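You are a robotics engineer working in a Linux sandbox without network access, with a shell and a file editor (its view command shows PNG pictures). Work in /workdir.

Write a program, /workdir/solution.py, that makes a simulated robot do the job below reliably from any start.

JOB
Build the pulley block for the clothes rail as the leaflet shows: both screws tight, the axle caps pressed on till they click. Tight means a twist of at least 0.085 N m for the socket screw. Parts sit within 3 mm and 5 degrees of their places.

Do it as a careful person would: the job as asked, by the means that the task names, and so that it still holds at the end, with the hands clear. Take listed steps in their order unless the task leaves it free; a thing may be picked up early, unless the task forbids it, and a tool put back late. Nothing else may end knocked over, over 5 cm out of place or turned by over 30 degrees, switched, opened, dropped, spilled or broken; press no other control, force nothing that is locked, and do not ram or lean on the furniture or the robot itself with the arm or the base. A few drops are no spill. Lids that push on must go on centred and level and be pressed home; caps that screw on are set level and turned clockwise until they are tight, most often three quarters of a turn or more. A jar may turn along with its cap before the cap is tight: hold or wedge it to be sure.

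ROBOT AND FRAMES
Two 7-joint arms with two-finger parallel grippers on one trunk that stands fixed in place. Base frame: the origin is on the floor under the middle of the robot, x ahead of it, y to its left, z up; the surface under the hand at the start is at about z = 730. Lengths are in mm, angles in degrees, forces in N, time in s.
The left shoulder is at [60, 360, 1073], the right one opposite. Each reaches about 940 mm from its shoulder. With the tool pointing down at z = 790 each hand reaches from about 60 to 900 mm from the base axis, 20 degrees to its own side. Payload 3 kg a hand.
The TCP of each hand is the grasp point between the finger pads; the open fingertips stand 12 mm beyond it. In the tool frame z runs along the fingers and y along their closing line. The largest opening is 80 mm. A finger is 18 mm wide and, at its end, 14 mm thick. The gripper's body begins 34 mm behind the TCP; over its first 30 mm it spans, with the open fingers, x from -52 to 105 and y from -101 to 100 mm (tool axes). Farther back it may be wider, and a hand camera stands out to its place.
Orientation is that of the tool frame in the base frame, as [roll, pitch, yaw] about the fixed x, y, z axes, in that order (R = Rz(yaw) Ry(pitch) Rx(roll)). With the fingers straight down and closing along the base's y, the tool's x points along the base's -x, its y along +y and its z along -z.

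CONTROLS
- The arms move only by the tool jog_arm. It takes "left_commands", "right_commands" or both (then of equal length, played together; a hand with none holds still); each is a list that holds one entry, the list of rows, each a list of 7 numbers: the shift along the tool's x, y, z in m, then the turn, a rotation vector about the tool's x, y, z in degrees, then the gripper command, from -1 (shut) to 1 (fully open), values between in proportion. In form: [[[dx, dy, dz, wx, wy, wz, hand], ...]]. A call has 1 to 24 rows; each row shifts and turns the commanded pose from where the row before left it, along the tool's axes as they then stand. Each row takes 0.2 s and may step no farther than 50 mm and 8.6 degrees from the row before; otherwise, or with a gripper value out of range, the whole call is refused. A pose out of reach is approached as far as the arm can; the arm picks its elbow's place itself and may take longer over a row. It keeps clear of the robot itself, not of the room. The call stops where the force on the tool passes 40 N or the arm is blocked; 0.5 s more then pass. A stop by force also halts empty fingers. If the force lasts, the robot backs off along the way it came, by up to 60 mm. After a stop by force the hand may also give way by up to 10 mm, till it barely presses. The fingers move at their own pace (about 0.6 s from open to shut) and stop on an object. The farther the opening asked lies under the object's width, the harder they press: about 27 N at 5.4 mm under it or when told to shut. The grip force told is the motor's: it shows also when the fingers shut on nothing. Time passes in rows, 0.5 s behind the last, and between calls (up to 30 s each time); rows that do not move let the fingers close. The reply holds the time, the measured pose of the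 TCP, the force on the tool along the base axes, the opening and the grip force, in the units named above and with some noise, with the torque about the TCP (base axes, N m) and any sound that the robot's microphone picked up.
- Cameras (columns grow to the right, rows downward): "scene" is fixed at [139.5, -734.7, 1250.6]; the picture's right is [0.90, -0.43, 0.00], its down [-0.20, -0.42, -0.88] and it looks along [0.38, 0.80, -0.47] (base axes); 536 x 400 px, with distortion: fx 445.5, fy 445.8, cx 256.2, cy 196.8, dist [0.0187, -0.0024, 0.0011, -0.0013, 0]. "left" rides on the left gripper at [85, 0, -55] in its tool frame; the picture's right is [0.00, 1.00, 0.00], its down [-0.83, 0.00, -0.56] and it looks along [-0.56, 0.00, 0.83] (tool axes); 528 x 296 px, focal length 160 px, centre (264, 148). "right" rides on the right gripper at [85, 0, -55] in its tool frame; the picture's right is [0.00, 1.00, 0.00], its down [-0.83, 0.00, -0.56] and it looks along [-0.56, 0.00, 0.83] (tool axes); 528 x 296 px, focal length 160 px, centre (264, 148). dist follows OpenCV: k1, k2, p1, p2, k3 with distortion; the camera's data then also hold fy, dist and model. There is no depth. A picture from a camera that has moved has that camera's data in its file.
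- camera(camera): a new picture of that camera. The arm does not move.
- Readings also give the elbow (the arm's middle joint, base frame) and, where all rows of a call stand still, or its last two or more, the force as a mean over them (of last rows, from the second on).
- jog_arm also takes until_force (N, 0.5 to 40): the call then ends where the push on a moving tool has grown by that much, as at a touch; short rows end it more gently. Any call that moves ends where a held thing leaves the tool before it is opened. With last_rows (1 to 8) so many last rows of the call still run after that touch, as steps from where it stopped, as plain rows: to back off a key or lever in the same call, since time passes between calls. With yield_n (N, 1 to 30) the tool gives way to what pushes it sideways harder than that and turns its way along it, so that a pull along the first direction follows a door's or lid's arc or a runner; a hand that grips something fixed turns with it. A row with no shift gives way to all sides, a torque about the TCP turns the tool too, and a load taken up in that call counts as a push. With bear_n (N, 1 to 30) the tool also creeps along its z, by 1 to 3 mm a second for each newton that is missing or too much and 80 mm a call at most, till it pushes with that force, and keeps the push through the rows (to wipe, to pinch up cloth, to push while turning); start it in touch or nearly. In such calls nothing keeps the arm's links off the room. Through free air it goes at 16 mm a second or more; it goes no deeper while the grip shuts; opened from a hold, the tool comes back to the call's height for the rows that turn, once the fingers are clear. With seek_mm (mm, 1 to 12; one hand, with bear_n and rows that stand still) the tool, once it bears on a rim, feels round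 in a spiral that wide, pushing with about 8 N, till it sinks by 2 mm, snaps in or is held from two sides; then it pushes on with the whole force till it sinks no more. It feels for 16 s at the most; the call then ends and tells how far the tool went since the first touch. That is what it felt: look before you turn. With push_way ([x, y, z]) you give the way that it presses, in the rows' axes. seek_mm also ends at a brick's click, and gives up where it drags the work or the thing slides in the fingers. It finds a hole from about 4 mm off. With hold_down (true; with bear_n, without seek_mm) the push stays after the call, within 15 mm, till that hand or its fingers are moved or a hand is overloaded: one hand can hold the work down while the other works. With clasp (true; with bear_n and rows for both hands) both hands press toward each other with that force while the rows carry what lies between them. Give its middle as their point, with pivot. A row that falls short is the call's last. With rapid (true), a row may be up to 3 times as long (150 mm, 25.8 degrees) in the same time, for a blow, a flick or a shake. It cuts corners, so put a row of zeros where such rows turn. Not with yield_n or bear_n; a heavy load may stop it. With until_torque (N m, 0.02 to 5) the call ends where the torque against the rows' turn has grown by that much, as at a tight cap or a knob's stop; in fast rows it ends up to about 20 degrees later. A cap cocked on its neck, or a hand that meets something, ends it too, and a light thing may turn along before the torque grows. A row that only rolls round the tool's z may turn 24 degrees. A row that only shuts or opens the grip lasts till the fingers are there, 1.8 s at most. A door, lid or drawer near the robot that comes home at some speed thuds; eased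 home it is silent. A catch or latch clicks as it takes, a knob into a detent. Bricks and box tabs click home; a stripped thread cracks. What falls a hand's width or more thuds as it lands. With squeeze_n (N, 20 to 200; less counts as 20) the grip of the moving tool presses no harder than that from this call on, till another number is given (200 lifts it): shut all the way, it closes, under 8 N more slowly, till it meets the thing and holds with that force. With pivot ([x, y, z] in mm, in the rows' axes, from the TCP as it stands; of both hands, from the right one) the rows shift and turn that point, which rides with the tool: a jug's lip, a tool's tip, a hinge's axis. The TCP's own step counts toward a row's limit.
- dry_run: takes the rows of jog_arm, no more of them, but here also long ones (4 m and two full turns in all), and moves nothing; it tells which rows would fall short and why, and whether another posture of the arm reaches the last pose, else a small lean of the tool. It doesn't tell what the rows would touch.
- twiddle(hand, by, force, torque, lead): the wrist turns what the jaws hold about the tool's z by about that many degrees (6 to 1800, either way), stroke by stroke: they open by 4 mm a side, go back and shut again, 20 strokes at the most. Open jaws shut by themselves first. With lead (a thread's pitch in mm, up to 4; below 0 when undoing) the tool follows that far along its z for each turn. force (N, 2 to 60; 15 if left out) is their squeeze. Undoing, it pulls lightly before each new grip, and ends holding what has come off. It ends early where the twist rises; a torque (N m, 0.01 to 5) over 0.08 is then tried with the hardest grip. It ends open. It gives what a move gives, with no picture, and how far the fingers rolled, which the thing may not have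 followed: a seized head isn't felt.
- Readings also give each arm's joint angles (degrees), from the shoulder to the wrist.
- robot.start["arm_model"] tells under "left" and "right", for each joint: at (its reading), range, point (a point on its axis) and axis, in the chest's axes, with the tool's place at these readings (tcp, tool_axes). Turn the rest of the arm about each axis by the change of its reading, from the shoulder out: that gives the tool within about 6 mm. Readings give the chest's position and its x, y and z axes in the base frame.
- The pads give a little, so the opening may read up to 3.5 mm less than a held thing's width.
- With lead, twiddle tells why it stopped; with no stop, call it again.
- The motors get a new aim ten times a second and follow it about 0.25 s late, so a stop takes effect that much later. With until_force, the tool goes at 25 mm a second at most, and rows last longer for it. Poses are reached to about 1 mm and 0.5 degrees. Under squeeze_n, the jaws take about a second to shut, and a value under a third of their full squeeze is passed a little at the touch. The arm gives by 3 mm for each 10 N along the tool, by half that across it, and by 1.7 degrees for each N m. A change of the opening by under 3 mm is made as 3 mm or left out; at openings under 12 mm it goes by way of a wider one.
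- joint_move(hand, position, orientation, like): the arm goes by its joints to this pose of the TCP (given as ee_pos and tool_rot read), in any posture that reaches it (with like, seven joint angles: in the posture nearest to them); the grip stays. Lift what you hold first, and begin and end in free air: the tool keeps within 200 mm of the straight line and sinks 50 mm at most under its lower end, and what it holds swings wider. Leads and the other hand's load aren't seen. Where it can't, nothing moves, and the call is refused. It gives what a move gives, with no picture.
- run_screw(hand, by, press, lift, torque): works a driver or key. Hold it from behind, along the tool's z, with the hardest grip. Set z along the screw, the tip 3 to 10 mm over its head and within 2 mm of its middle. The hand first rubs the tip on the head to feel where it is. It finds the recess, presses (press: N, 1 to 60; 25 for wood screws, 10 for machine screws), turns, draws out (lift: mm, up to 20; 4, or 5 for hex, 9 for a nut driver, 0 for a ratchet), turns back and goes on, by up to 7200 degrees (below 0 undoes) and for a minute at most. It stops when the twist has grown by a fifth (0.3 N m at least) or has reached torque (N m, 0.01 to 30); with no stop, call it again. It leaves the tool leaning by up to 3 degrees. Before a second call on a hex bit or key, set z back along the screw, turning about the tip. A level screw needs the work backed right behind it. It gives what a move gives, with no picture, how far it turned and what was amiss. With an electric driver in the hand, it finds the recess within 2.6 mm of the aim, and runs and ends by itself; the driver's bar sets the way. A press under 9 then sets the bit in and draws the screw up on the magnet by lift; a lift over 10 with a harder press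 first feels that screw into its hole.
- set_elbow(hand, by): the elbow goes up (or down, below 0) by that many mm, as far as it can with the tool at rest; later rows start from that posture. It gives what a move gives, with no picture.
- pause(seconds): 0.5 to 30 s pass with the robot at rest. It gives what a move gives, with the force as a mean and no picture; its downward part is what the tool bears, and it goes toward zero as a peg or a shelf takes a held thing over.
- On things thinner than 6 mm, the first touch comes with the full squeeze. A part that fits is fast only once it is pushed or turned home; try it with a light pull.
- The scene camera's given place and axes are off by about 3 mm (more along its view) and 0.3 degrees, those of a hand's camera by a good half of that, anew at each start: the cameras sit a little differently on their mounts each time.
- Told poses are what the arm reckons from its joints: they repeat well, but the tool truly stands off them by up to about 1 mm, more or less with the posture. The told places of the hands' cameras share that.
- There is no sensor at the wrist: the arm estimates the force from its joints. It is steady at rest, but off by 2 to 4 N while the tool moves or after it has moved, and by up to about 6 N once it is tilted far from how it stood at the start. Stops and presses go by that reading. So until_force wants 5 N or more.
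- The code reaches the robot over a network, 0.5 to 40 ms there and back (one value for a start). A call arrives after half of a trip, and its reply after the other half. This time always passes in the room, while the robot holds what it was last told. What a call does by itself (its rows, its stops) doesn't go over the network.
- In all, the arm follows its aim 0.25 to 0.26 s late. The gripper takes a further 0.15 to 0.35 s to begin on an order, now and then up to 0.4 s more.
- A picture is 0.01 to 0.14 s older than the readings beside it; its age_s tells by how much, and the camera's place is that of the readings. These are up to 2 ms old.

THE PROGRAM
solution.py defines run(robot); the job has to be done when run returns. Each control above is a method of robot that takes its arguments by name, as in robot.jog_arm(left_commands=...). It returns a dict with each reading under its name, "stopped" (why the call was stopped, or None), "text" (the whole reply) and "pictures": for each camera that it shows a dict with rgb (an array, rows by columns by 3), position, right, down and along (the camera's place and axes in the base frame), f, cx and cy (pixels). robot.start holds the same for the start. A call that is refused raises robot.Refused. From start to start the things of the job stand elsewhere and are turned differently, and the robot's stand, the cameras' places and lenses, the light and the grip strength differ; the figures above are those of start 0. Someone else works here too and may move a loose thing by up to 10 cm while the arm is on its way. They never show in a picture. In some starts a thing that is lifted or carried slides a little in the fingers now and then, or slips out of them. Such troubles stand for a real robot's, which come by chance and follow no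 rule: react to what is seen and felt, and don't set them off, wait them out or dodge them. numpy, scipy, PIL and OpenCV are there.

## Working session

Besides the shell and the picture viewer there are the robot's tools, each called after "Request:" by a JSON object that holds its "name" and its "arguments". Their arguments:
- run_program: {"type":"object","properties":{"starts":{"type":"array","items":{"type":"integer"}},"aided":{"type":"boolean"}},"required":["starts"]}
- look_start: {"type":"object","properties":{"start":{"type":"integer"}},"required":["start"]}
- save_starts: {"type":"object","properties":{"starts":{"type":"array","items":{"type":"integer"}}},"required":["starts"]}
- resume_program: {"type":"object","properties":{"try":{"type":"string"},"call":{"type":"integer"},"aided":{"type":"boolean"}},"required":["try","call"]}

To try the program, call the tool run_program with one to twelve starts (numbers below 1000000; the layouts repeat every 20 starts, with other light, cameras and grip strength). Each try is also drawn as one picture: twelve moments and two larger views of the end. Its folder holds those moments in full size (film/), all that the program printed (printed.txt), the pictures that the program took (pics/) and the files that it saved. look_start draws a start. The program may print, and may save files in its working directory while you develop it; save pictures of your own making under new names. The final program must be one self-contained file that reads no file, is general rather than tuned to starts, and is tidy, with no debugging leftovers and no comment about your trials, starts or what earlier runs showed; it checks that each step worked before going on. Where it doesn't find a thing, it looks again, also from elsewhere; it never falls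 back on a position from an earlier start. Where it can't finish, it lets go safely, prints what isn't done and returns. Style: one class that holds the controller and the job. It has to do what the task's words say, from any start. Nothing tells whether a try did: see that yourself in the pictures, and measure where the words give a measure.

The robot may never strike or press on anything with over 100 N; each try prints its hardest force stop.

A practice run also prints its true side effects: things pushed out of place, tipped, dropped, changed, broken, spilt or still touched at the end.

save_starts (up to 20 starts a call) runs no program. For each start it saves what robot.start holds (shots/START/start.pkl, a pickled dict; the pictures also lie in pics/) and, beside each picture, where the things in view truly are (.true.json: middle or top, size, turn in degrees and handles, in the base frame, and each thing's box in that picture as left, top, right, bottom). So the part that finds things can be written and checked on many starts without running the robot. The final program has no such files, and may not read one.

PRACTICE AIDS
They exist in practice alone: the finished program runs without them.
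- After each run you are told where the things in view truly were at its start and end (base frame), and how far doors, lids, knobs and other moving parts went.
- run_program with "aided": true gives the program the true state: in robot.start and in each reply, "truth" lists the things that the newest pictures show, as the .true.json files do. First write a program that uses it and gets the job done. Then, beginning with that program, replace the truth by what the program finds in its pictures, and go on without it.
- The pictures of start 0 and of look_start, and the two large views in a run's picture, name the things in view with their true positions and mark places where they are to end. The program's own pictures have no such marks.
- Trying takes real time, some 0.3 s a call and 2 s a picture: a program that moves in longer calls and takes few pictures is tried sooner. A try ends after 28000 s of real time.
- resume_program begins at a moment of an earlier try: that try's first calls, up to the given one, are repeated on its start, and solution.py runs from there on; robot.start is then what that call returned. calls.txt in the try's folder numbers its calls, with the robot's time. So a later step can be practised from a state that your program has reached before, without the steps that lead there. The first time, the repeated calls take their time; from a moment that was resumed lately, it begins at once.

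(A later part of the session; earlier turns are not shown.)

```bash
cd /workdir/dev; cat p2.py
```

```text
class PulleyBuilder:
    """Finds the parts with the hand cameras and puts the pulley block together, one hand at a time.

    A thing is a record of its body, its place (None while it is held or missing), the point where it
    was last known to be and the seats where it may stand. A RuntimeError is a snag: the step is tried again.
    """

    ATTEMPTS = 10
    REACH = 780
    SURVEY = [(-130, 170, 950), (70, 200, 950), (-40, 340, 960)]
    WIDER_SURVEY = [(-130, 40, 900), (-130, 400, 920), (40, 60, 920), (130, 420, 940)]

    def __init__(self, robot):
        self.robot = robot
        self.reading = robot.start
        self.hand = 'left'
        self.aim = {hand: self.tool(hand) for hand in SIDES}
        self.opening = {hand: 80 for hand in SIDES}
        self.mount = {hand: np.eye(4) for hand in SIDES}
        self.board_colour = {}
        self.frames = {}
        self.ground = np.full((1100, 1400), TABLE, np.float32)
        self.things = []
        self.held = None
        self.snapped = False
        self.chance = np.random.default_rng(0)

    # The job

    def build(self):
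        steps = [('find the bench and the parts', self.prepare)]
        steps += [(f'fit the {body.name}', self.fit, body, seat) for body, seat in STACK]
        for seat in SCREW_SEATS:
            steps += [('insert a screw', self.fit, SCREW, seat), ('run a screw in', self.run_in, seat)]
        steps += [('tighten a screw', self.tighten, seat) for seat in SCREW_SEATS]
        steps += [('put the screwdriver back', self.return_driver)]
        for seat in CAP_SEATS:
            steps += [('set an axle cap on', self.fit, CAP, seat), ('press an axle cap home', self.press, seat)]
        while steps and self.persist(*steps[0]):
            steps.pop(0)
        self.persist('put down what the hand holds', self.let_go)
        self.persist('take the hands away', self.park)
        print('Not done: ' + '; '.join(step[0] for step in steps) if steps else 'The pulley block is built.')

    def persist(self, title, step, *arguments):
        """Try a step until it works; tells whether it did."""
        for self.attempt in range(self.ATTEMPTS):
            try:
                step(*arguments)
                return True
            except (RuntimeError, self.robot.Refused) as snag:
                print(f'Trying to {title}: {snag}')
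        return False

    def prepare(self):
        self.use('right')
        self.find_bench()
        views = self.calibrate()
        self.use('left')
        views += self.calibrate()
        self.ground[:] = TABLE
        self.furnish(self.frames['left'])
        self.spot_loose_parts(views)

    def fit(self, body, seat):
        """Bring a part of this kind to its seat in the block."""
        self.let_go()
        spare = [thing for thing in self.things if thing.body is body and not thing.fitted]
        thing = min(spare, key=lambda thing: (not thing.begun, np.linalg.norm(thing.near - self.tool()[:3, 3])))
        thing.begun = True
        thing.seats = [seat] + [thing.home] * (thing.home is not None)
        if not self.fetch(thing, seat):
            return
        self.insert(self.held.target)
        self.release()
        self.check_seated(thing, seat)

    def fetch(self, thing, seat):
        """Take a thing so that it can go into a seat, first righting it where needed. False if it sits there already."""
        for _ in range(5):
            views = self.find(thing, seat)
            if thing.seat == seat and seat != thing.home:
                thing.fitted = True
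                return False
            if lean_of(thing.place) < 5 and self.take(thing, self.ways_into(thing, seat, 0), views):
                return True
            if thing.level and not thing.body.stands and self.take(thing, self.ways_into(thing, thing.home, 8), views):
                self.insert(self.held.target)
                self.release()
            elif self.take(thing, self.ways_aside(thing), views):
                self.set_down(self.held.target)
            else:
                raise RuntimeError(f'the hand finds no room at the {thing.body.name}')
        raise RuntimeError(f'the {thing.body.name} does not come to stand upright')

    def check_seated(self, thing, seat):
        place = self.frame() @ pose(seat)
        self.travel(raised(self.tool(), 25))
        fit = confirm([self.picture()], thing.body, place, self.terrain(thing))
        if fit.share < 0.35 or np.linalg.norm(fit.place[:3, 3] - place[:3, 3]) > 2.5:
            self.find(thing, seat)
            if thing.seat != seat:
                raise RuntimeError(f'the {thing.body.name} is not in its seat')
        thing.place, thing.fitted = place, seat != thing.home

    def run_in(self, seat):
        """Turn a screw in with the fingertips, in strokes of two thirds of a turn, till it meets the cheek."""
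        point = carry(self.frame(), [*seat[:2], TIGHT_HEAD + 8])
        start = tool_pose(point, easy_yaw(self.hand, point) + 120)
        self.travel(start, 20)
        self.descend(start)
        turn = np.array([0, 0, 24 / 360, 0, 0, 24])
        stroke = [[0] * 7] + [[*turn, 0]] * 10 + [[0] * 6 + [20]] + [[*-turn, 20]] * 10
        for _ in range(10):
            if self.jog(stroke):
                raise RuntimeError('the hand was stopped in a stroke')

    def tighten(self, seat):
        """Set the driver into a screw and turn till the twist is well over what is asked."""
        driver = next(thing for thing in self.things if thing.body is DRIVER)
        if not self.held:
            self.fetch(driver, driver.home)
        head = carry(self.frame(), [*seat[:2], TIGHT_HEAD])
        hold = self.held.hold
        start = tool_pose(head, easy_yaw(self.hand, head) + 130)
        start[:3, 3] += head - carry(start @ hold, DRIVER_TIP)
        stroke = hold @ pose(yaw=-12) @ np.linalg.inv(hold)
        self.travel(start)
        self.settle(start)
        self.move(self.tool() @ stroke, rest=3)
        idle, width, twists = self.read('moment')[2], self.read('width'), [0]
        self.move(raised(start @ stroke, -5), stride=2, until_force=6)
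        for count in range(21):
            self.move(self.tool() @ stroke, rest=3, bear_n=8)
            twists.append(self.read('moment')[2] - idle)
            depth = head[2] - carry(self.tool() @ hold, DRIVER_TIP)[2]
            if depth > 1.5 and (np.mean(twists[-2:]) > 0.28 or self.read('width') > width + 0.7):
                self.move(self.tool() @ hold @ pose(yaw=6) @ np.linalg.inv(hold), rest=1)
                return
            if count == 7 and depth < 1.5:
                self.jog([[0] * 7] * 3, bear_n=8, seek_mm=4)
        raise RuntimeError('the screw is not tight yet')

    def return_driver(self):
        driver = next(thing for thing in self.things if thing.body is DRIVER)
        if not self.held:
            self.fetch(driver, driver.home)
        self.insert(self.held.origin)
        self.release()
        self.check_seated(driver, driver.home)

    def press(self, seat):
        """Press a cap home with the shut fingers."""
        point = carry(self.frame(), seat) + [0, 0, 17]
        home = tool_pose(point, tool_angles(self.hand, self.tool())[0])
        self.travel(home, 0)
        self.settle(home)
        self.snapped = False
        self.move(raised(home, -3), stride=3, until_force=6)
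        self.move(raised(home, -12), stride=0.6, until_force=20 if self.attempt == 0 else 28)
        if not self.snapped and (self.attempt == 0 or self.tool()[2, 3] > point[2] + 1.5):
            raise RuntimeError('the cap did not click')

    def let_go(self):
        """Put what the hand holds on a free spot, or back where it stood."""
        if self.held:
            if self.held.thing.home is not None and lean_of(self.held.origin) < 5 and self.attempt < 3:
                self.insert(self.held.origin)
                self.release()
            else:
                self.set_down(self.ways_down(self.held)[0].target)

    # Handling

    def take(self, thing, ways, views):
        """Grip a thing in the first of some ways that the arm can go; tells whether there was one."""
        way = next((way for way in ways[:12] if self.can_go([way.tool, way.target @ np.linalg.inv(way.hold)])), None)
        if way is None:
            return False
        body, terrain = thing.body, self.terrain(thing)
        self.travel(way.tool, way.opening)
        view = self.picture()
        last = confirm([view], body, thing.place, terrain)
        if last.share < 0.3 or np.linalg.norm(last.place[:3, 3] - thing.place[:3, 3]) > 3:
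            raise RuntimeError(f'the {body.name} is no longer where it was')
        shift = confirm(views + [view], body, thing.place, terrain, span=1).place[:3, 3] - thing.place[:3, 3]
        tool = nudged(way.tool, [*shift[:2], 0, 0, 0, 0])
        self.descend(tool)
        self.set_fingers(0)
        width = self.read('width')
        if width < 3 or (lean_of(thing.place) < 5 and way.width == body.width and not -4 < width - body.width < 1.5):
            self.set_fingers(way.opening)
            raise RuntimeError(f'the fingers closed to {width:.0f} mm on the {body.name}')
        miss = np.linalg.inv(self.tool()) @ tool
        hold = pose(miss[:3, 3] * [1, 0, 1], pitch=np.degrees(miss[0, 2])) @ way.hold
        self.held = Record(thing=thing, hold=hold, width=width, opening=way.opening, target=way.target, origin=tool @ way.hold)
        thing.place = thing.seat = None
        return True

    def insert(self, target):
        """Lower the held thing into a seat; where it lands on a rim, feel for the way in."""
        tool = target @ np.linalg.inv(self.held.hold)
        self.travel(tool)
        self.settle(tool)
        for force, feel in (6, False), (9, False), (9, True):
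            if feel:
                self.jog([[0] * 7] * 3, bear_n=10, seek_mm=4)
                tool[:2, 3] = self.tool()[:2, 3]
            self.move(raised(tool, -2), stride=3, until_force=force)
            if self.tool()[2, 3] < tool[2, 3] + 1.8:
                return
        raise RuntimeError(f'the {self.held.thing.body.name} stays {self.tool()[2, 3] - tool[2, 3]:.0f} mm above its seat')

    def set_down(self, target):
        tool = target @ np.linalg.inv(self.held.hold)
        self.travel(tool)
        self.move(tool, stride=3, until_force=6)
        self.release()

    def release(self):
        held, self.held = self.held, None
        held.thing.place = self.tool() @ held.hold
        held.thing.near = carry(held.thing.place, held.thing.body.middle)
        self.set_fingers(min(80, held.width + 10))

    def descend(self, tool):
        self.settle(tool)
        for force in 7, 11:
            self.move(tool, stride=4, until_force=force)
            if self.tool()[2, 3] < tool[2, 3] + 1.5:
                return
        raise RuntimeError('the hand met something on its way down')

    # Planning

    def strain(self, tool):
        """How awkward a pose is for the arm; infinite where it is out of range."""
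        yaw, pitch, roll = tool_angles(self.hand, tool)
        turn = abs(yaw - easy_yaw(self.hand, tool[:3, 3]))
        if turn > 145 or abs(roll) > 20 or not -40 < pitch < 72 or reach_to(self.hand, tool[:3, 3]) > self.REACH:
            return np.inf
        return 0.03 * turn + 0.2 * max(0, turn - 110) + 0.5 * abs(pitch) + abs(roll) + self.attempt * 3 * self.chance.random()

    def surroundings(self, thing, place):
        """What stands round a thing at a place, widened by the room that the hand needs and that it likes."""
        terrain = self.terrain(thing)
        cover = np.zeros_like(terrain)
        stamp(cover, thing.body, place)
        terrain[cover > 0] = TABLE
        return widened(terrain, 3), widened(terrain, 9)

    def grips(self, thing):
        """The ways to grip a thing where it lies, the best first."""
        body, found = thing.body, []
        near, roomy = self.surroundings(thing, thing.place)
        upright = lean_of(thing.place) < 45
        ends = [thing.place] + [thing.place @ pose(pitch=180)] * (body.two_ended and not upright)
        height = body.grip if upright else 0 if body.stands else body.solids[:, 6].max() - 6
        spare = 2.5 + 0.8 * (body.solids[:, 6].max() - height) * upright
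        spins = body.spins if upright or not body.round else range(0, 360, 15)
        for place, spin, tilt in itertools.product(ends, spins, range(-180, 180, 5)):
            tool = place @ tool_pose((0, 0, height), spin, tilt)
            if tool[2, 2] > -0.5 or self.strain(tool) == np.inf:
                continue
            slant = np.clip(tool_angles(self.hand, tool)[1] / 20, -1, 1)
            across = carry(np.linalg.inv(tool) @ place, body.rims)[:, 1]
            tool = tool @ pose((4.5 * slant, (across.min() + across.max()) / 2, -5 - 2.5 * abs(slant)))
            width = body.width if body.round else round(np.ptp(across))
            opening = min(80, np.ptp(across) + 14)
            points = hand_points(width, opening)
            rise = max(0, 1 - clearance(near, points, tool))
            tool = raised(tool, rise)
            hold = np.linalg.inv(tool) @ place
            if rise <= spare and distance(body, carry(np.linalg.inv(hold), GRIPPER)).min() > 1:
                cost = self.strain(tool) + 3 * rise + 20 * (clearance(roomy, points, tool) < 0)
                found.append(Record(cost=cost, thing=thing, tool=tool, hold=hold, width=width, opening=opening))
        return sorted(found, key=lambda grip: grip.cost)

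    def ways_into(self, thing, seat, slack):
        """The ways to bring a thing straight into a seat, or to within a slack above it, the best first."""
        near, roomy = self.surroundings(thing, self.frame() @ pose(seat))
        ways = []
        for grip in self.grips(thing)[:40]:
            points = hand_points(grip.width, grip.width + 10)
            for turn in thing.body.turns:
                target = self.frame() @ pose(seat, turn)
                tool = target @ np.linalg.inv(grip.hold)
                cost = self.strain(tool)
                rise = np.inf if cost == np.inf else max(0, 0.5 - clearance(near, points, tool))
                if rise <= slack:
                    swing = abs(tool_angles(self.hand, tool)[0] - tool_angles(self.hand, grip.tool)[0])
                    cost += grip.cost + 0.03 * swing + rise + 20 * (clearance(roomy, points, raised(tool, rise)) < 0)
                    ways.append(Record(**{**vars(grip), 'cost': cost, 'target': raised(target, rise)}))
        return sorted(ways, key=lambda way: way.cost)

    def ways_aside(self, thing):
        """The ways to move a thing to a free spot and to turn it toward how it should stand, the best first."""
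        grips = self.grips(thing)
        wanted = 0 if thing.body.stands else 88
        grips.sort(key=lambda grip: 0.2 * grip.cost + min(abs(lean_of(tool_pose((0, 0, 0), 0, pitch) @ grip.hold) - wanted)
                                                          for pitch in range(-30, 51, 5)))
        return sorted((way for grip in grips[:6] for way in self.ways_down(grip)[:3]), key=lambda way: way.cost)

    def ways_down(self, grip):
        """The ways to set a thing down on a free spot of the board in a given grip, the best first."""
        body, terrain, ways = grip.thing.body, self.terrain(grip.thing), []
        room = distance_transform_edt(terrain[::4, ::4] == BOARD).repeat(4, 0).repeat(4, 1) * 4
        spots = carry(self.frame(), grid(280, 20))
        spots = spots[[max(reach_to(hand, spot) for hand in SIDES) < self.REACH and spot[0] > 330 for spot in spots]]
        costs = np.linalg.norm(spots - grip.thing.near, axis=1) - 20 * np.minimum(heights_at(room, spots), body.radius + 45)
        spot, near = spots[np.argmin(costs)], widened(terrain, 6)
        points = hand_points(grip.width, grip.width + 10)
        for turn, pitch in itertools.product(range(-135, 136, 15), range(-35, 56, 5)):
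            tool = tool_pose(spot, easy_yaw(self.hand, spot) + turn, pitch)
            tool[:2, 3] += spot[:2] - carry(tool @ grip.hold, body.middle)[:2]
            tool = raised(tool, -clearance(terrain, body.rims, tool @ grip.hold))
            drop = max(0, 0.5 - clearance(near, points, tool))
            target = raised(tool, drop) @ grip.hold
            cost = abs(lean_of(target) - (0 if body.stands else 88)) + 1.5 * drop + 0.05 * abs(abs(turn) - 90) + 0.1 * self.strain(tool)
            ways.append(Record(**{**vars(grip), 'cost': cost + 0.2 * getattr(grip, 'cost', 0), 'target': target}))
        return sorted(ways, key=lambda way: way.cost)

    # Seeing

    def frame(self):
        return self.frames[self.hand]

    def terrain(self, without=None):
        terrain = self.ground.copy()
        for thing in self.things:
            if thing is not without and thing.place is not None:
                stamp(terrain, thing.body, thing.place)
        return terrain

    def picture(self):
        shot = self.robot.camera(camera=self.hand)['pictures'][self.hand]
        return hand_view(shot, self.tool(), self.read('width'), self.mount[self.hand], self.board_colour.get(self.hand))

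    def find_bench(self):
        for point in (500, -40, 1030), (600, -200, 1060), (600, 60, 1060), (380, -100, 1000):
            self.travel(tool_pose(point))
            frame = match_bench(self.picture())
            if frame is not None:
                self.frames = {hand: frame for hand in SIDES}
                self.furnish(frame)
                return
        raise RuntimeError('the two cheeks are not to be seen')

    def furnish(self, frame):
        """Enter the fixtures and all the things that the job begins with."""
        stamp(self.ground, FIXTURES, frame)
        self.things = [Record(body=body, home=home, seats=[home], seat=None, fitted=body is LOWER_CHEEK, begun=False,
                              place=frame @ pose(home), near=carry(frame, home)) for body, home in CHEEKS + RACKED]
        self.things += [Record(body=body, home=None, seats=[], seat=None, fitted=False, begun=False,
                               place=None, near=carry(frame, (-100, 0, BOARD))) for body in LOOSE]

    def survey(self, stations):
        views = []
        for x, y, z in stations:
            self.travel(tool_pose(carry(self.frame(), (x, y * SIDES[self.hand], z))))
            views.append(self.picture())
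        return views

    def calibrate(self):
        """Learn how the camera sits on the hand and where this arm finds the bench; gives the pictures of the table."""
        side, frame = SIDES[self.hand], self.frame()
        views = self.survey(self.SURVEY[::-1])
        for yaw, x in (70 * side, 49), (0, 85), (-90 * side, 49):
            self.travel(tool_pose(carry(frame, (x, 0, 830)), yaw))
            views.append(self.picture())
        self.mount[self.hand], frame = fit_mount(views, frame)
        board = carry(frame, grid(280, 10) * [0.5, 1, 1] + [0, 0, BOARD])
        self.board_colour[self.hand] = colour_of(views[:3], board)
        for view in views:
            view.camera = view.told @ self.mount[self.hand]
            view.colours = colour_maps(view, self.board_colour[self.hand])
        if edge_support(views[3:], UPPER_CHEEK, frame @ pose(CHEEKS[1][1]))[0] < 0.2:
            raise RuntimeError('the pictures of the cheeks do not agree')
        self.frames[self.hand] = frame
        return views[:3]

    def candidates(self, views, body, count):
        """Fits of a body to what the pictures show on the table beside the known things, the best first."""
        terrain, fits = self.terrain(), []
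        known = [thing for thing in self.things if thing.place is not None]
        xs, ys = np.meshgrid(np.arange(-228, 260, 3.0), np.arange(-540, 541, 3.0), indexing='ij')
        area = carry(self.frame(), np.stack([xs, ys, 0 * xs], -1))
        area[..., 2] = cv2.erode(heights_at(terrain, area), np.ones((13, 13))) + 8
        for peak in colour_peaks(views, body, area, known, count):
            fit = recognise(best_views(views, peak)[:2], body, peak, terrain, 8)
            if fit.share > 0.35 and all(np.linalg.norm(fit.place[:3, 3] - other.place[:3, 3]) > 12 for other in known):
                fits.append(fit)
        fits.sort(key=lambda fit: -fit.merit)
        return [fit for index, fit in enumerate(fits)
                if all(np.linalg.norm(fit.place[:3, 3] - other.place[:3, 3]) > 12 for other in fits[:index])]

    def spot_loose_parts(self, views):
        things = [thing for thing in self.things if thing.home is None and not thing.fitted]
        for thing in things:
            thing.place = None
        for body in {thing.body.name: thing.body for thing in things}.values():
            alike = [thing for thing in things if thing.body is body]
            for thing, fit in zip(alike, self.candidates(views, body, len(alike) + 3)):
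                thing.place, thing.near = fit.place, carry(fit.place, body.middle)

    def find(self, thing, seat):
        """Look closely at a thing where it was last; failing that, search the table for it. Gives the close pictures."""
        views = self.inspect(thing, thing.near, seat)
        if thing.place is not None:
            return views
        for stations in [], self.SURVEY, self.WIDER_SURVEY:
            for hand in sorted(SIDES, key=lambda hand: hand != self.hand) if stations else []:
                self.use(hand)
                views += self.survey(stations)
            for fit in self.candidates(views, thing.body, 6)[:3 if stations else 1]:
                close = self.inspect(thing, carry(fit.place, thing.body.middle), seat)
                if thing.place is not None:
                    return close
        raise RuntimeError(f'the {thing.body.name} is not to be found')

    def inspect(self, thing, point, seat):
        """Look at a point from two sides and set the thing's place by that, or to None if it is not there."""
        body, goal = thing.body, carry(self.frame(), seat)
        self.use(min(SIDES, key=lambda hand: reach_to(hand, point) - 40 * (hand == self.hand)
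                     + 1000 * (reach_to(hand, goal) > self.REACH - 10) + 2000 * (reach_to(hand, point) > self.REACH - 10)))
        views = self.look_round(thing, point)
        terrain, fits = self.terrain(thing), []
        for seat in thing.seats:
            place = self.frame() @ pose(seat)
            if np.linalg.norm((place[:3, 3] - point)[:2]) < 30:
                fits.append(confirm(views, body, place, terrain))
                fits[-1].seat = seat
        if not any(fit.share > 0.5 for fit in fits):
            fits.append(recognise(views, body, point, terrain, 10))
        fit = max(fits, key=lambda fit: fit.merit)
        thing.place = thing.seat = None
        if fit.share > 0.42 and fit.merit > 1.5:
            thing.place, thing.near, thing.seat, thing.level = fit.place, carry(fit.place, body.middle), fit.seat, fit.level
        return views

    def look_round(self, thing, point):
        terrain, stations, views = self.terrain(thing), [], []
        roomy, points = self.airway(), hand_points(0, self.opening[self.hand])
        for yaw in easy_yaw(self.hand, point) + np.arange(-135, 136, 15):
            tool = tool_pose(point + [0, 0, 30 + min(thing.body.radius, 60)], yaw) @ pose((-35, 0, 0))
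            tool = raised(tool, max(0, -clearance(roomy, points, tool)))
            ray = np.linspace(point, carry(tool, CAMERA_IN_HAND), 60)[8:]
            hidden = (heights_at(terrain, ray) > ray[:, 2] + 5).any()
            stations.append((yaw, tool, tool[2, 3] + 200 * hidden + self.strain(tool)))
        now = tool_angles(self.hand, self.tool())[0]
        pairs = [pair for pair in itertools.permutations(stations, 2) if 70 < abs(pair[0][0] - pair[1][0]) < 95]
        for _, tool, _ in min(pairs, key=lambda pair: pair[0][2] + pair[1][2] + 0.05 * abs(pair[0][0] - now)):
            self.travel(tool)
            views.append(self.picture())
        return views

    # Moving

    def read(self, name, hand=None):
        return self.reading[f'{hand or self.hand}_{name}']

    def tool(self, hand=None):
        return pose(self.read('ee_pos', hand), *self.read('tool_rot', hand)[::-1])

    def use(self, hand):
        if hand != self.hand:
            self.park()
            self.hand = hand

    def park(self):
        self.travel(tool_pose((330, 450 * SIDES[self.hand], 1000)))

    def airway(self):
        """The heights over which the hand and its load travel."""
        return np.maximum(widened(self.terrain(), 12), BOARD + 22) + 10

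    def course(self, start, end, spacing):
        """Poses on the straight way between two poses, spacing mm or a quarter as many degrees apart."""
        ends = np.array([[*tool[:3, 3], *tool_angles(self.hand, tool)] for tool in (start, end)])
        change = ends[1] - ends[0]
        count = int(max(np.linalg.norm(change[:3]), 4.1 * np.linalg.norm(change[3:])) / spacing) + 1
        return [tool_pose(values[:3], *values[3:]) for values in np.linspace(*ends, count + 1)]

    def travel(self, target, opening=None):
        """Go to a pose, or to the lowest clear point above it, passing just over what stands in the way."""
        opening = self.opening[self.hand] if opening is None else opening
        airway, points = self.airway(), hand_points(0, max(opening, self.read('width')))
        if self.held:
            points = np.vstack([points, carry(self.held.hold, self.held.thing.body.rims)])
        path = [raised(tool, max(0, -clearance(airway, points, tool))) for tool in self.course(self.tool(), target, 16)]
        target = path[-1]
        heights = maximum_filter1d([tool[2, 3] for tool in path], 5)
        heights = np.minimum(np.maximum.accumulate(heights), np.maximum.accumulate(heights[::-1])[::-1])
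        path = [raised(tool, height - tool[2, 3]) for tool, height in zip(path, heights)]
        for _ in range(2):
            if self.tool()[2, 3] < heights[0] - 4:
                self.move(path[0])
        self.opening[self.hand] = opening
        stopped = self.jog(self.rows_through(path[2:-1:2] + [path[-1], target], 45) + [[0] * 6 + [opening]])
        if stopped or np.linalg.norm(self.tool()[:3, 3] - target[:3, 3]) > 15:
            raise RuntimeError(f'the {self.hand} hand did not get through')

    def settle(self, tool):
        """Bring the hand exactly above a pose."""
        for _ in range(2):
            above = raised(tool, self.aim[self.hand][2, 3] - tool[2, 3])
            if np.linalg.norm(offset(self.aim[self.hand], above)) > 0.5:
                self.move(above)

    def move(self, target, stride=30, rest=0, **options):
        return self.jog(self.rows_through([target], stride) + [[0] * 6 + [self.opening[self.hand]]] * rest, **options)

    def set_fingers(self, opening):
        self.opening[self.hand] = opening
        self.jog([[0] * 6 + [opening]] * 2)

    def rows_through(self, path, stride, swing=8):
        """Rows of a shift (mm), a turn (degrees) and an opening (mm) that lead from here through some poses."""
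        rows = []
        for start, end in zip([self.aim[self.hand]] + path, path):
            step = np.linalg.inv(start) @ end
            turn = Rotation.from_matrix(step[:3, :3]).as_rotvec(degrees=True)
            count = int(max(np.linalg.norm(step[:3, 3]) / stride, np.linalg.norm(turn) / swing)) + 1
            for index in range(count):
                shift = Rotation.from_rotvec(-turn * index / count, degrees=True).apply(step[:3, 3])
                rows.append([*shift / count, *turn / count, self.opening[self.hand]])
        return rows

    def commands(self, rows):
        scaled = np.array(rows) / [1000, 1000, 1000, 1, 1, 1, 40] - [0, 0, 0, 0, 0, 0, 1]
        return {f'{self.hand}_commands': [scaled.tolist()]}

    def can_go(self, poses):
        path = [tool for start, end in zip([self.tool()] + poses, poses) for tool in self.course(start, end, 300)[1:]]
        return 'every row is in reach' in self.robot.dry_run(**self.commands(self.rows_through(path, 1000, 180)))['text']

    def follow_aim(self, rows, exact):
        """Keep track of the commanded pose. The arm scatters about it, so a reading only draws it part of the way."""
        aim = self.aim[self.hand]
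        for row in rows:
            aim = aim @ nudged(np.eye(4), row[:6])
        miss = offset(aim, self.tool())
        self.aim[self.hand] = nudged(aim, miss * (0.3 if exact and np.linalg.norm(miss) < 1.8 else 1))

    def jog(self, rows, **options):
        """Play rows; tells whether something stopped them."""
        for first in range(0, len(rows), 24):
            self.reading = self.robot.jog_arm(**self.commands(rows[first:first + 24]), **options)
            self.follow_aim(rows[first:first + 24], exact=not self.reading['stopped'] and 'bear_n' not in options)
            self.snapped |= 'heard' in self.reading['text'] and 'snap' in self.reading['text']
            if self.held and self.read('width') < 3:
                held, self.held = self.held, None
                held.thing.near = carry(self.tool() @ held.hold, held.thing.body.middle)
                held.thing.near[2] = heights_at(self.terrain(), held.thing.near) + 8
                raise RuntimeError(f'the {held.thing.body.name} slipped from the fingers')
            if self.reading['stopped']:
                return True
        return False


def run(robot):
    PulleyBuilder(robot).build()
```

```bash
cd /workdir/dev; cat p_shapes.py p_hand.py; wc -l *.py
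```

```text
def attitudes(leans, step=20, turn=360):
    return [pose(yaw=yaw, pitch=lean) for lean in leans for yaw in (range(0, turn, step) if lean % 180 else [0])]


def part(name, colour, solids, holes, **facts):
    """A thing that the robot handles.

    rests and leans: how it may lie on level and on uneven ground; grip: the height on its axis at which
    it is held; width: what the fingers span there; spins: the yaws of the hand on it; turns: the yaws in
    which it fits; stands: whether it keeps upright by itself; two_ended: whether either end may be up.
    """
    usual = dict(middle=(0, 0, 0), round=True, spins=range(0, 360, 15), turns=range(0, 360, 15), stands=True, two_ended=False)
    return shape(solids, holes, name=name, colour=colour, **{**usual, **facts})


def sheave(name, colour, radius):
    return part(name, colour, [disc(radius, (5.7, 7.5)), disc(radius, (-7.5, -5.7)), disc(radius - 6, (-5.7, 5.7))],
                [disc(8.2, (-7.5, 7.5))], rests=attitudes([0]) + attitudes([90], 15, 180), leans=attitudes([15, 30, 48], 30),
                grip=1.5, width=2 * radius, two_ended=True)


PLATE = slab((-26, 26), (-87, 91), (-6, 6), 14)
AXLE_HOLES = [disc(5.2, (-6, 6), y=25), disc(5.2, (-6, 6), y=-25)]
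LOWER_CHEEK = part('lower cheek', 'black', [PLATE],
                   AXLE_HOLES + [disc(3, (-6, 2), y=71), disc(3, (-6, 2), y=-65), disc(10.5, (2, 6), y=-65),
                                 slab((-15.3, 15.3), (55.3, 87.5), (2, 6))], spacing=2, round=False)
UPPER_CHEEK = part('upper cheek', 'wood', [PLATE], AXLE_HOLES + [disc(3.3, (-6, 6), y=71), disc(3.3, (-6, 6), y=-65)],
                   rests=[pose(yaw=yaw) for yaw in range(-88, 89, 4)],
                   leans=[pose((0, 0, 0), yaw, *tilt) for yaw in range(-48, 49, 6) for size in (-30, -12, 12, 30) for tilt in ((size, 0), (0, size))],
                   spacing=2, round=False, grip=-2, width=52, spins=(90, 270), turns=[0])
AXLE = part('axle', 'steel', [disc(5, (-22, 22)), disc(4, (-23, 23))], [], rests=attitudes([90], 10, 180), leans=attitudes([40, 55, 72], 15),
            grip=10, width=10, stands=False, two_ended=True)
SCREW = part('socket screw', 'steel', [disc(3, (-23, 17)), disc(5, (17, 23))], [disc(2.6, (19, 23))],
             rests=attitudes([87], 10), leans=attitudes([40, 55, 70, 105, 120, 135], 15), grip=22, width=10, stands=False)
BUSH = part('flanged bush', 'yellow', [disc(12, (-8.75, -6.75)), disc(8, (-6.75, 8.75))], [disc(5.2, (-8.75, 8.75))],
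            rests=attitudes([0, 104, 180]), leans=attitudes([20, 40, 75, 140], 30), grip=2.25, width=16)
LARGE_SHEAVE = sheave('large sheave', 'white', 25)
SMALL_SHEAVE = sheave('small sheave', 'red', 20)
SPACER = part('spacer', 'blue', [disc(9.8, (-11, 11))], [disc(3.3, (-11, 11))], rests=attitudes([0]) + attitudes([90], 15, 180),
              leans=attitudes([25, 60], 30), grip=5, width=19.6, two_ended=True)
CAP = part('axle cap', 'black', [disc(9.3, (-6.5, 4.5)), disc(8, (4.5, 6.5))], [disc(5, (-6.5, 3))],
           rests=attitudes([0, 90, 180]), leans=attitudes([30, 60, 120, 150], 30), grip=2, width=18.6)
EYE = part('hanging eye', 'blue', [slab((-15, 15), (-15, 15), (-11, 11)), disc(15, (-3.5, 3.5), y=32.5)],
           [disc(3.3, (-11, 11)), disc(8, (-3.5, 3.5), y=32.5)],
           rests=[pose(yaw=yaw, pitch=pitch) for yaw in range(0, 360, 15) for pitch in (0, 90)],
           leans=[pose(yaw=yaw, roll=roll) for yaw in range(0, 360, 15) for roll in (-17, 20)],
           middle=(0, 11, 0), round=False, grip=6, width=30, spins=range(0, 360, 90), turns=[0])
DRIVER = part('hex screwdriver', 'yellow', [disc(12.9, (-26.5, 37.5)), disc(2.2, (-98, -26.5))], [],
              rests=attitudes([86], 10), leans=attitudes([60, 72, 100, 112], 10), grip=10, width=27, spins=np.arange(22.5, 360, 45), stands=False)
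DRIVER_TIP = (0, 0, -98)

# The bench's frame has its origin on the floor under the middle between the lower cheek's axle holes.
FIXTURES = Record(solids=np.array(
    [slab((-215, 155), (-289, 291), (TABLE, BOARD)),
     slab((-39, 39), (-45, 46), (BOARD, 748)), slab((-9, 9), (-96, 100), (BOARD, 748)), slab((82, 114), (-72, 75), (BOARD, 752)),
     slab((-95, -10), (153, 179), (BOARD, 762)), slab((-45, 35), (-177, -151), (BOARD, 762)), slab((50, 80), (-269, -239), (BOARD, 790))]
    + [slab((178 + (z - TABLE) / 2, 330), (-340, 340), (z, z + 5)) for z in range(TABLE, 995, 5)]))
CHEEKS = [(LOWER_CHEEK, (0, 0, 748)), (UPPER_CHEEK, (98, 0, 758))]
RACKED = [(AXLE, (-25, 166, 769)), (AXLE, (-80, 166, 769)), (SCREW, (-30, -164, 769)), (SCREW, (20, -164, 769)), (DRIVER, (65, -254, 844))]
LOOSE = [EYE, LARGE_SHEAVE, SMALL_SHEAVE, SPACER, BUSH, BUSH, CAP, CAP]
STACK = [(AXLE, (0, 25, 769)), (AXLE, (0, -25, 769)), (BUSH, (0, 25, 762.75)), (BUSH, (0, -25, 762.75)),
         (LARGE_SHEAVE, (0, 25, 763.5)), (SMALL_SHEAVE, (0, -25, 763.5)), (EYE, (0, 71, 761)), (SPACER, (0, -65, 761)),
         (UPPER_CHEEK, (0, 0, 778))]
SCREW_SEATS = [(0, 71, 772.5), (0, -65, 772.5)]
CAP_SEATS = [(0, 25, 792), (0, -25, 792)]
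TIGHT_HEAD = 790
SIDES = {'left': 1, 'right': -1}
DOWN = np.diag([-1.0, 1, -1, 1])
CAMERA_IN_HAND = (85, 0, -55)


def tool_pose(position, yaw=0, pitch=0, roll=0):
    """The pose of a hand. Without turns it points down with its camera toward the robot; pitch raises the camera."""
    return pose(position, yaw, pitch, roll) @ DOWN


def raised(place, height):
    return nudged(place, [0, 0, height, 0, 0, 0])


def reach_to(hand, point):
    return np.hypot(point[0] - 60, point[1] - 360 * SIDES[hand])


def easy_yaw(hand, point):
    """The yaw at a point that leaves the wrist in the middle of its range."""
    return np.degrees(np.arctan2(point[1] - 360 * SIDES[hand], point[0] - 60)) - 45 * SIDES[hand]


def tool_angles(hand, tool):
    """Yaw, pitch and roll of a hand, the yaw counted on through the wrist's range."""
    roll, pitch, yaw = Rotation.from_matrix((tool @ DOWN)[:3, :3]).as_euler('xyz', degrees=True)
    easy = easy_yaw(hand, tool[:3, 3])
    return np.array([easy + (yaw - easy + 180) % 360 - 180, pitch, roll])


def box_points(x, y, z, spacing):
    axes = [np.linspace(low, high, int(np.ceil((high - low) / spacing)) + 1) for low, high in (x, y, z)]
    points = np.stack(np.meshgrid(*axes), -1).reshape(-1, 3)
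    return points[((points == points.min(0)) | (points == points.max(0))).any(1)]


GRIPPER = np.vstack([box_points((-25, 25), (-104, 104), (-110, -32), 9), box_points((-54, -20), (-27, 27), (-82, -42), 8),
                     box_points((20, 108), (-20, 20), (-102, -46), 8), box_points((-36, 36), (-94, 94), (-152, -106), 12),
                     *(outline(disc(radius, (z, z)), 12)[0] for radius, z in
                       [(48, -98), (48, -125), (48, -150), (48, -175), (110, -190), (110, -230), (110, -270)])])


def hand_points(shut, opened):
    """Points all over a hand whose fingers travel between two openings."""
    finger = np.vstack([box_points((-9, 9), (shut / 2, opened / 2 + 14), (-10, 12), 4),
                        box_points((-11, 11), (shut / 2, opened / 2 + 26), (-34, -10), 6)])
    return np.vstack([GRIPPER, finger, finger * [1, -1, 1]])


def clearance(terrain, points, place):
    """How far the points of something at a pose are above the terrain."""
    points = carry(place, points)
    return (points[:, 2] - heights_at(terrain, points)).min()


def widened(terrain, margin):
    return cv2.dilate(terrain, np.ones((2 * margin + 1, 2 * margin + 1)))
    29 base0.py
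    48 base1.py
    12 build.py
    79 collect.py
  1089 core.py
    93 devlog.py
    20 hand_ov.py
    12 held.py
    14 ins.py
     6 ld.py
    77 mock.py
    10 mont.py
   360 p1.py
   314 p1_old.py
   562 p2.py
    36 p_bench.py
    57 p_hand.py
    66 p_shapes.py
    31 rp.py
    33 shapes.py
    33 shapes_old.py
     9 t1.py
     8 t_bench.py
     7 t_bench2.py
    23 t_cal.py
    41 t_cal2.py
    16 t_col.py
    41 t_col2.py
    44 t_det.py
    19 t_drv.py
    23 t_drv2.py
    10 t_held.py
    32 t_parts.py
    35 t_plan.py
    22 t_sight.py
    53 t_sup.py
    31 tv.py
    28 vt.py
    21 x_inhand.py
  3444 total
```

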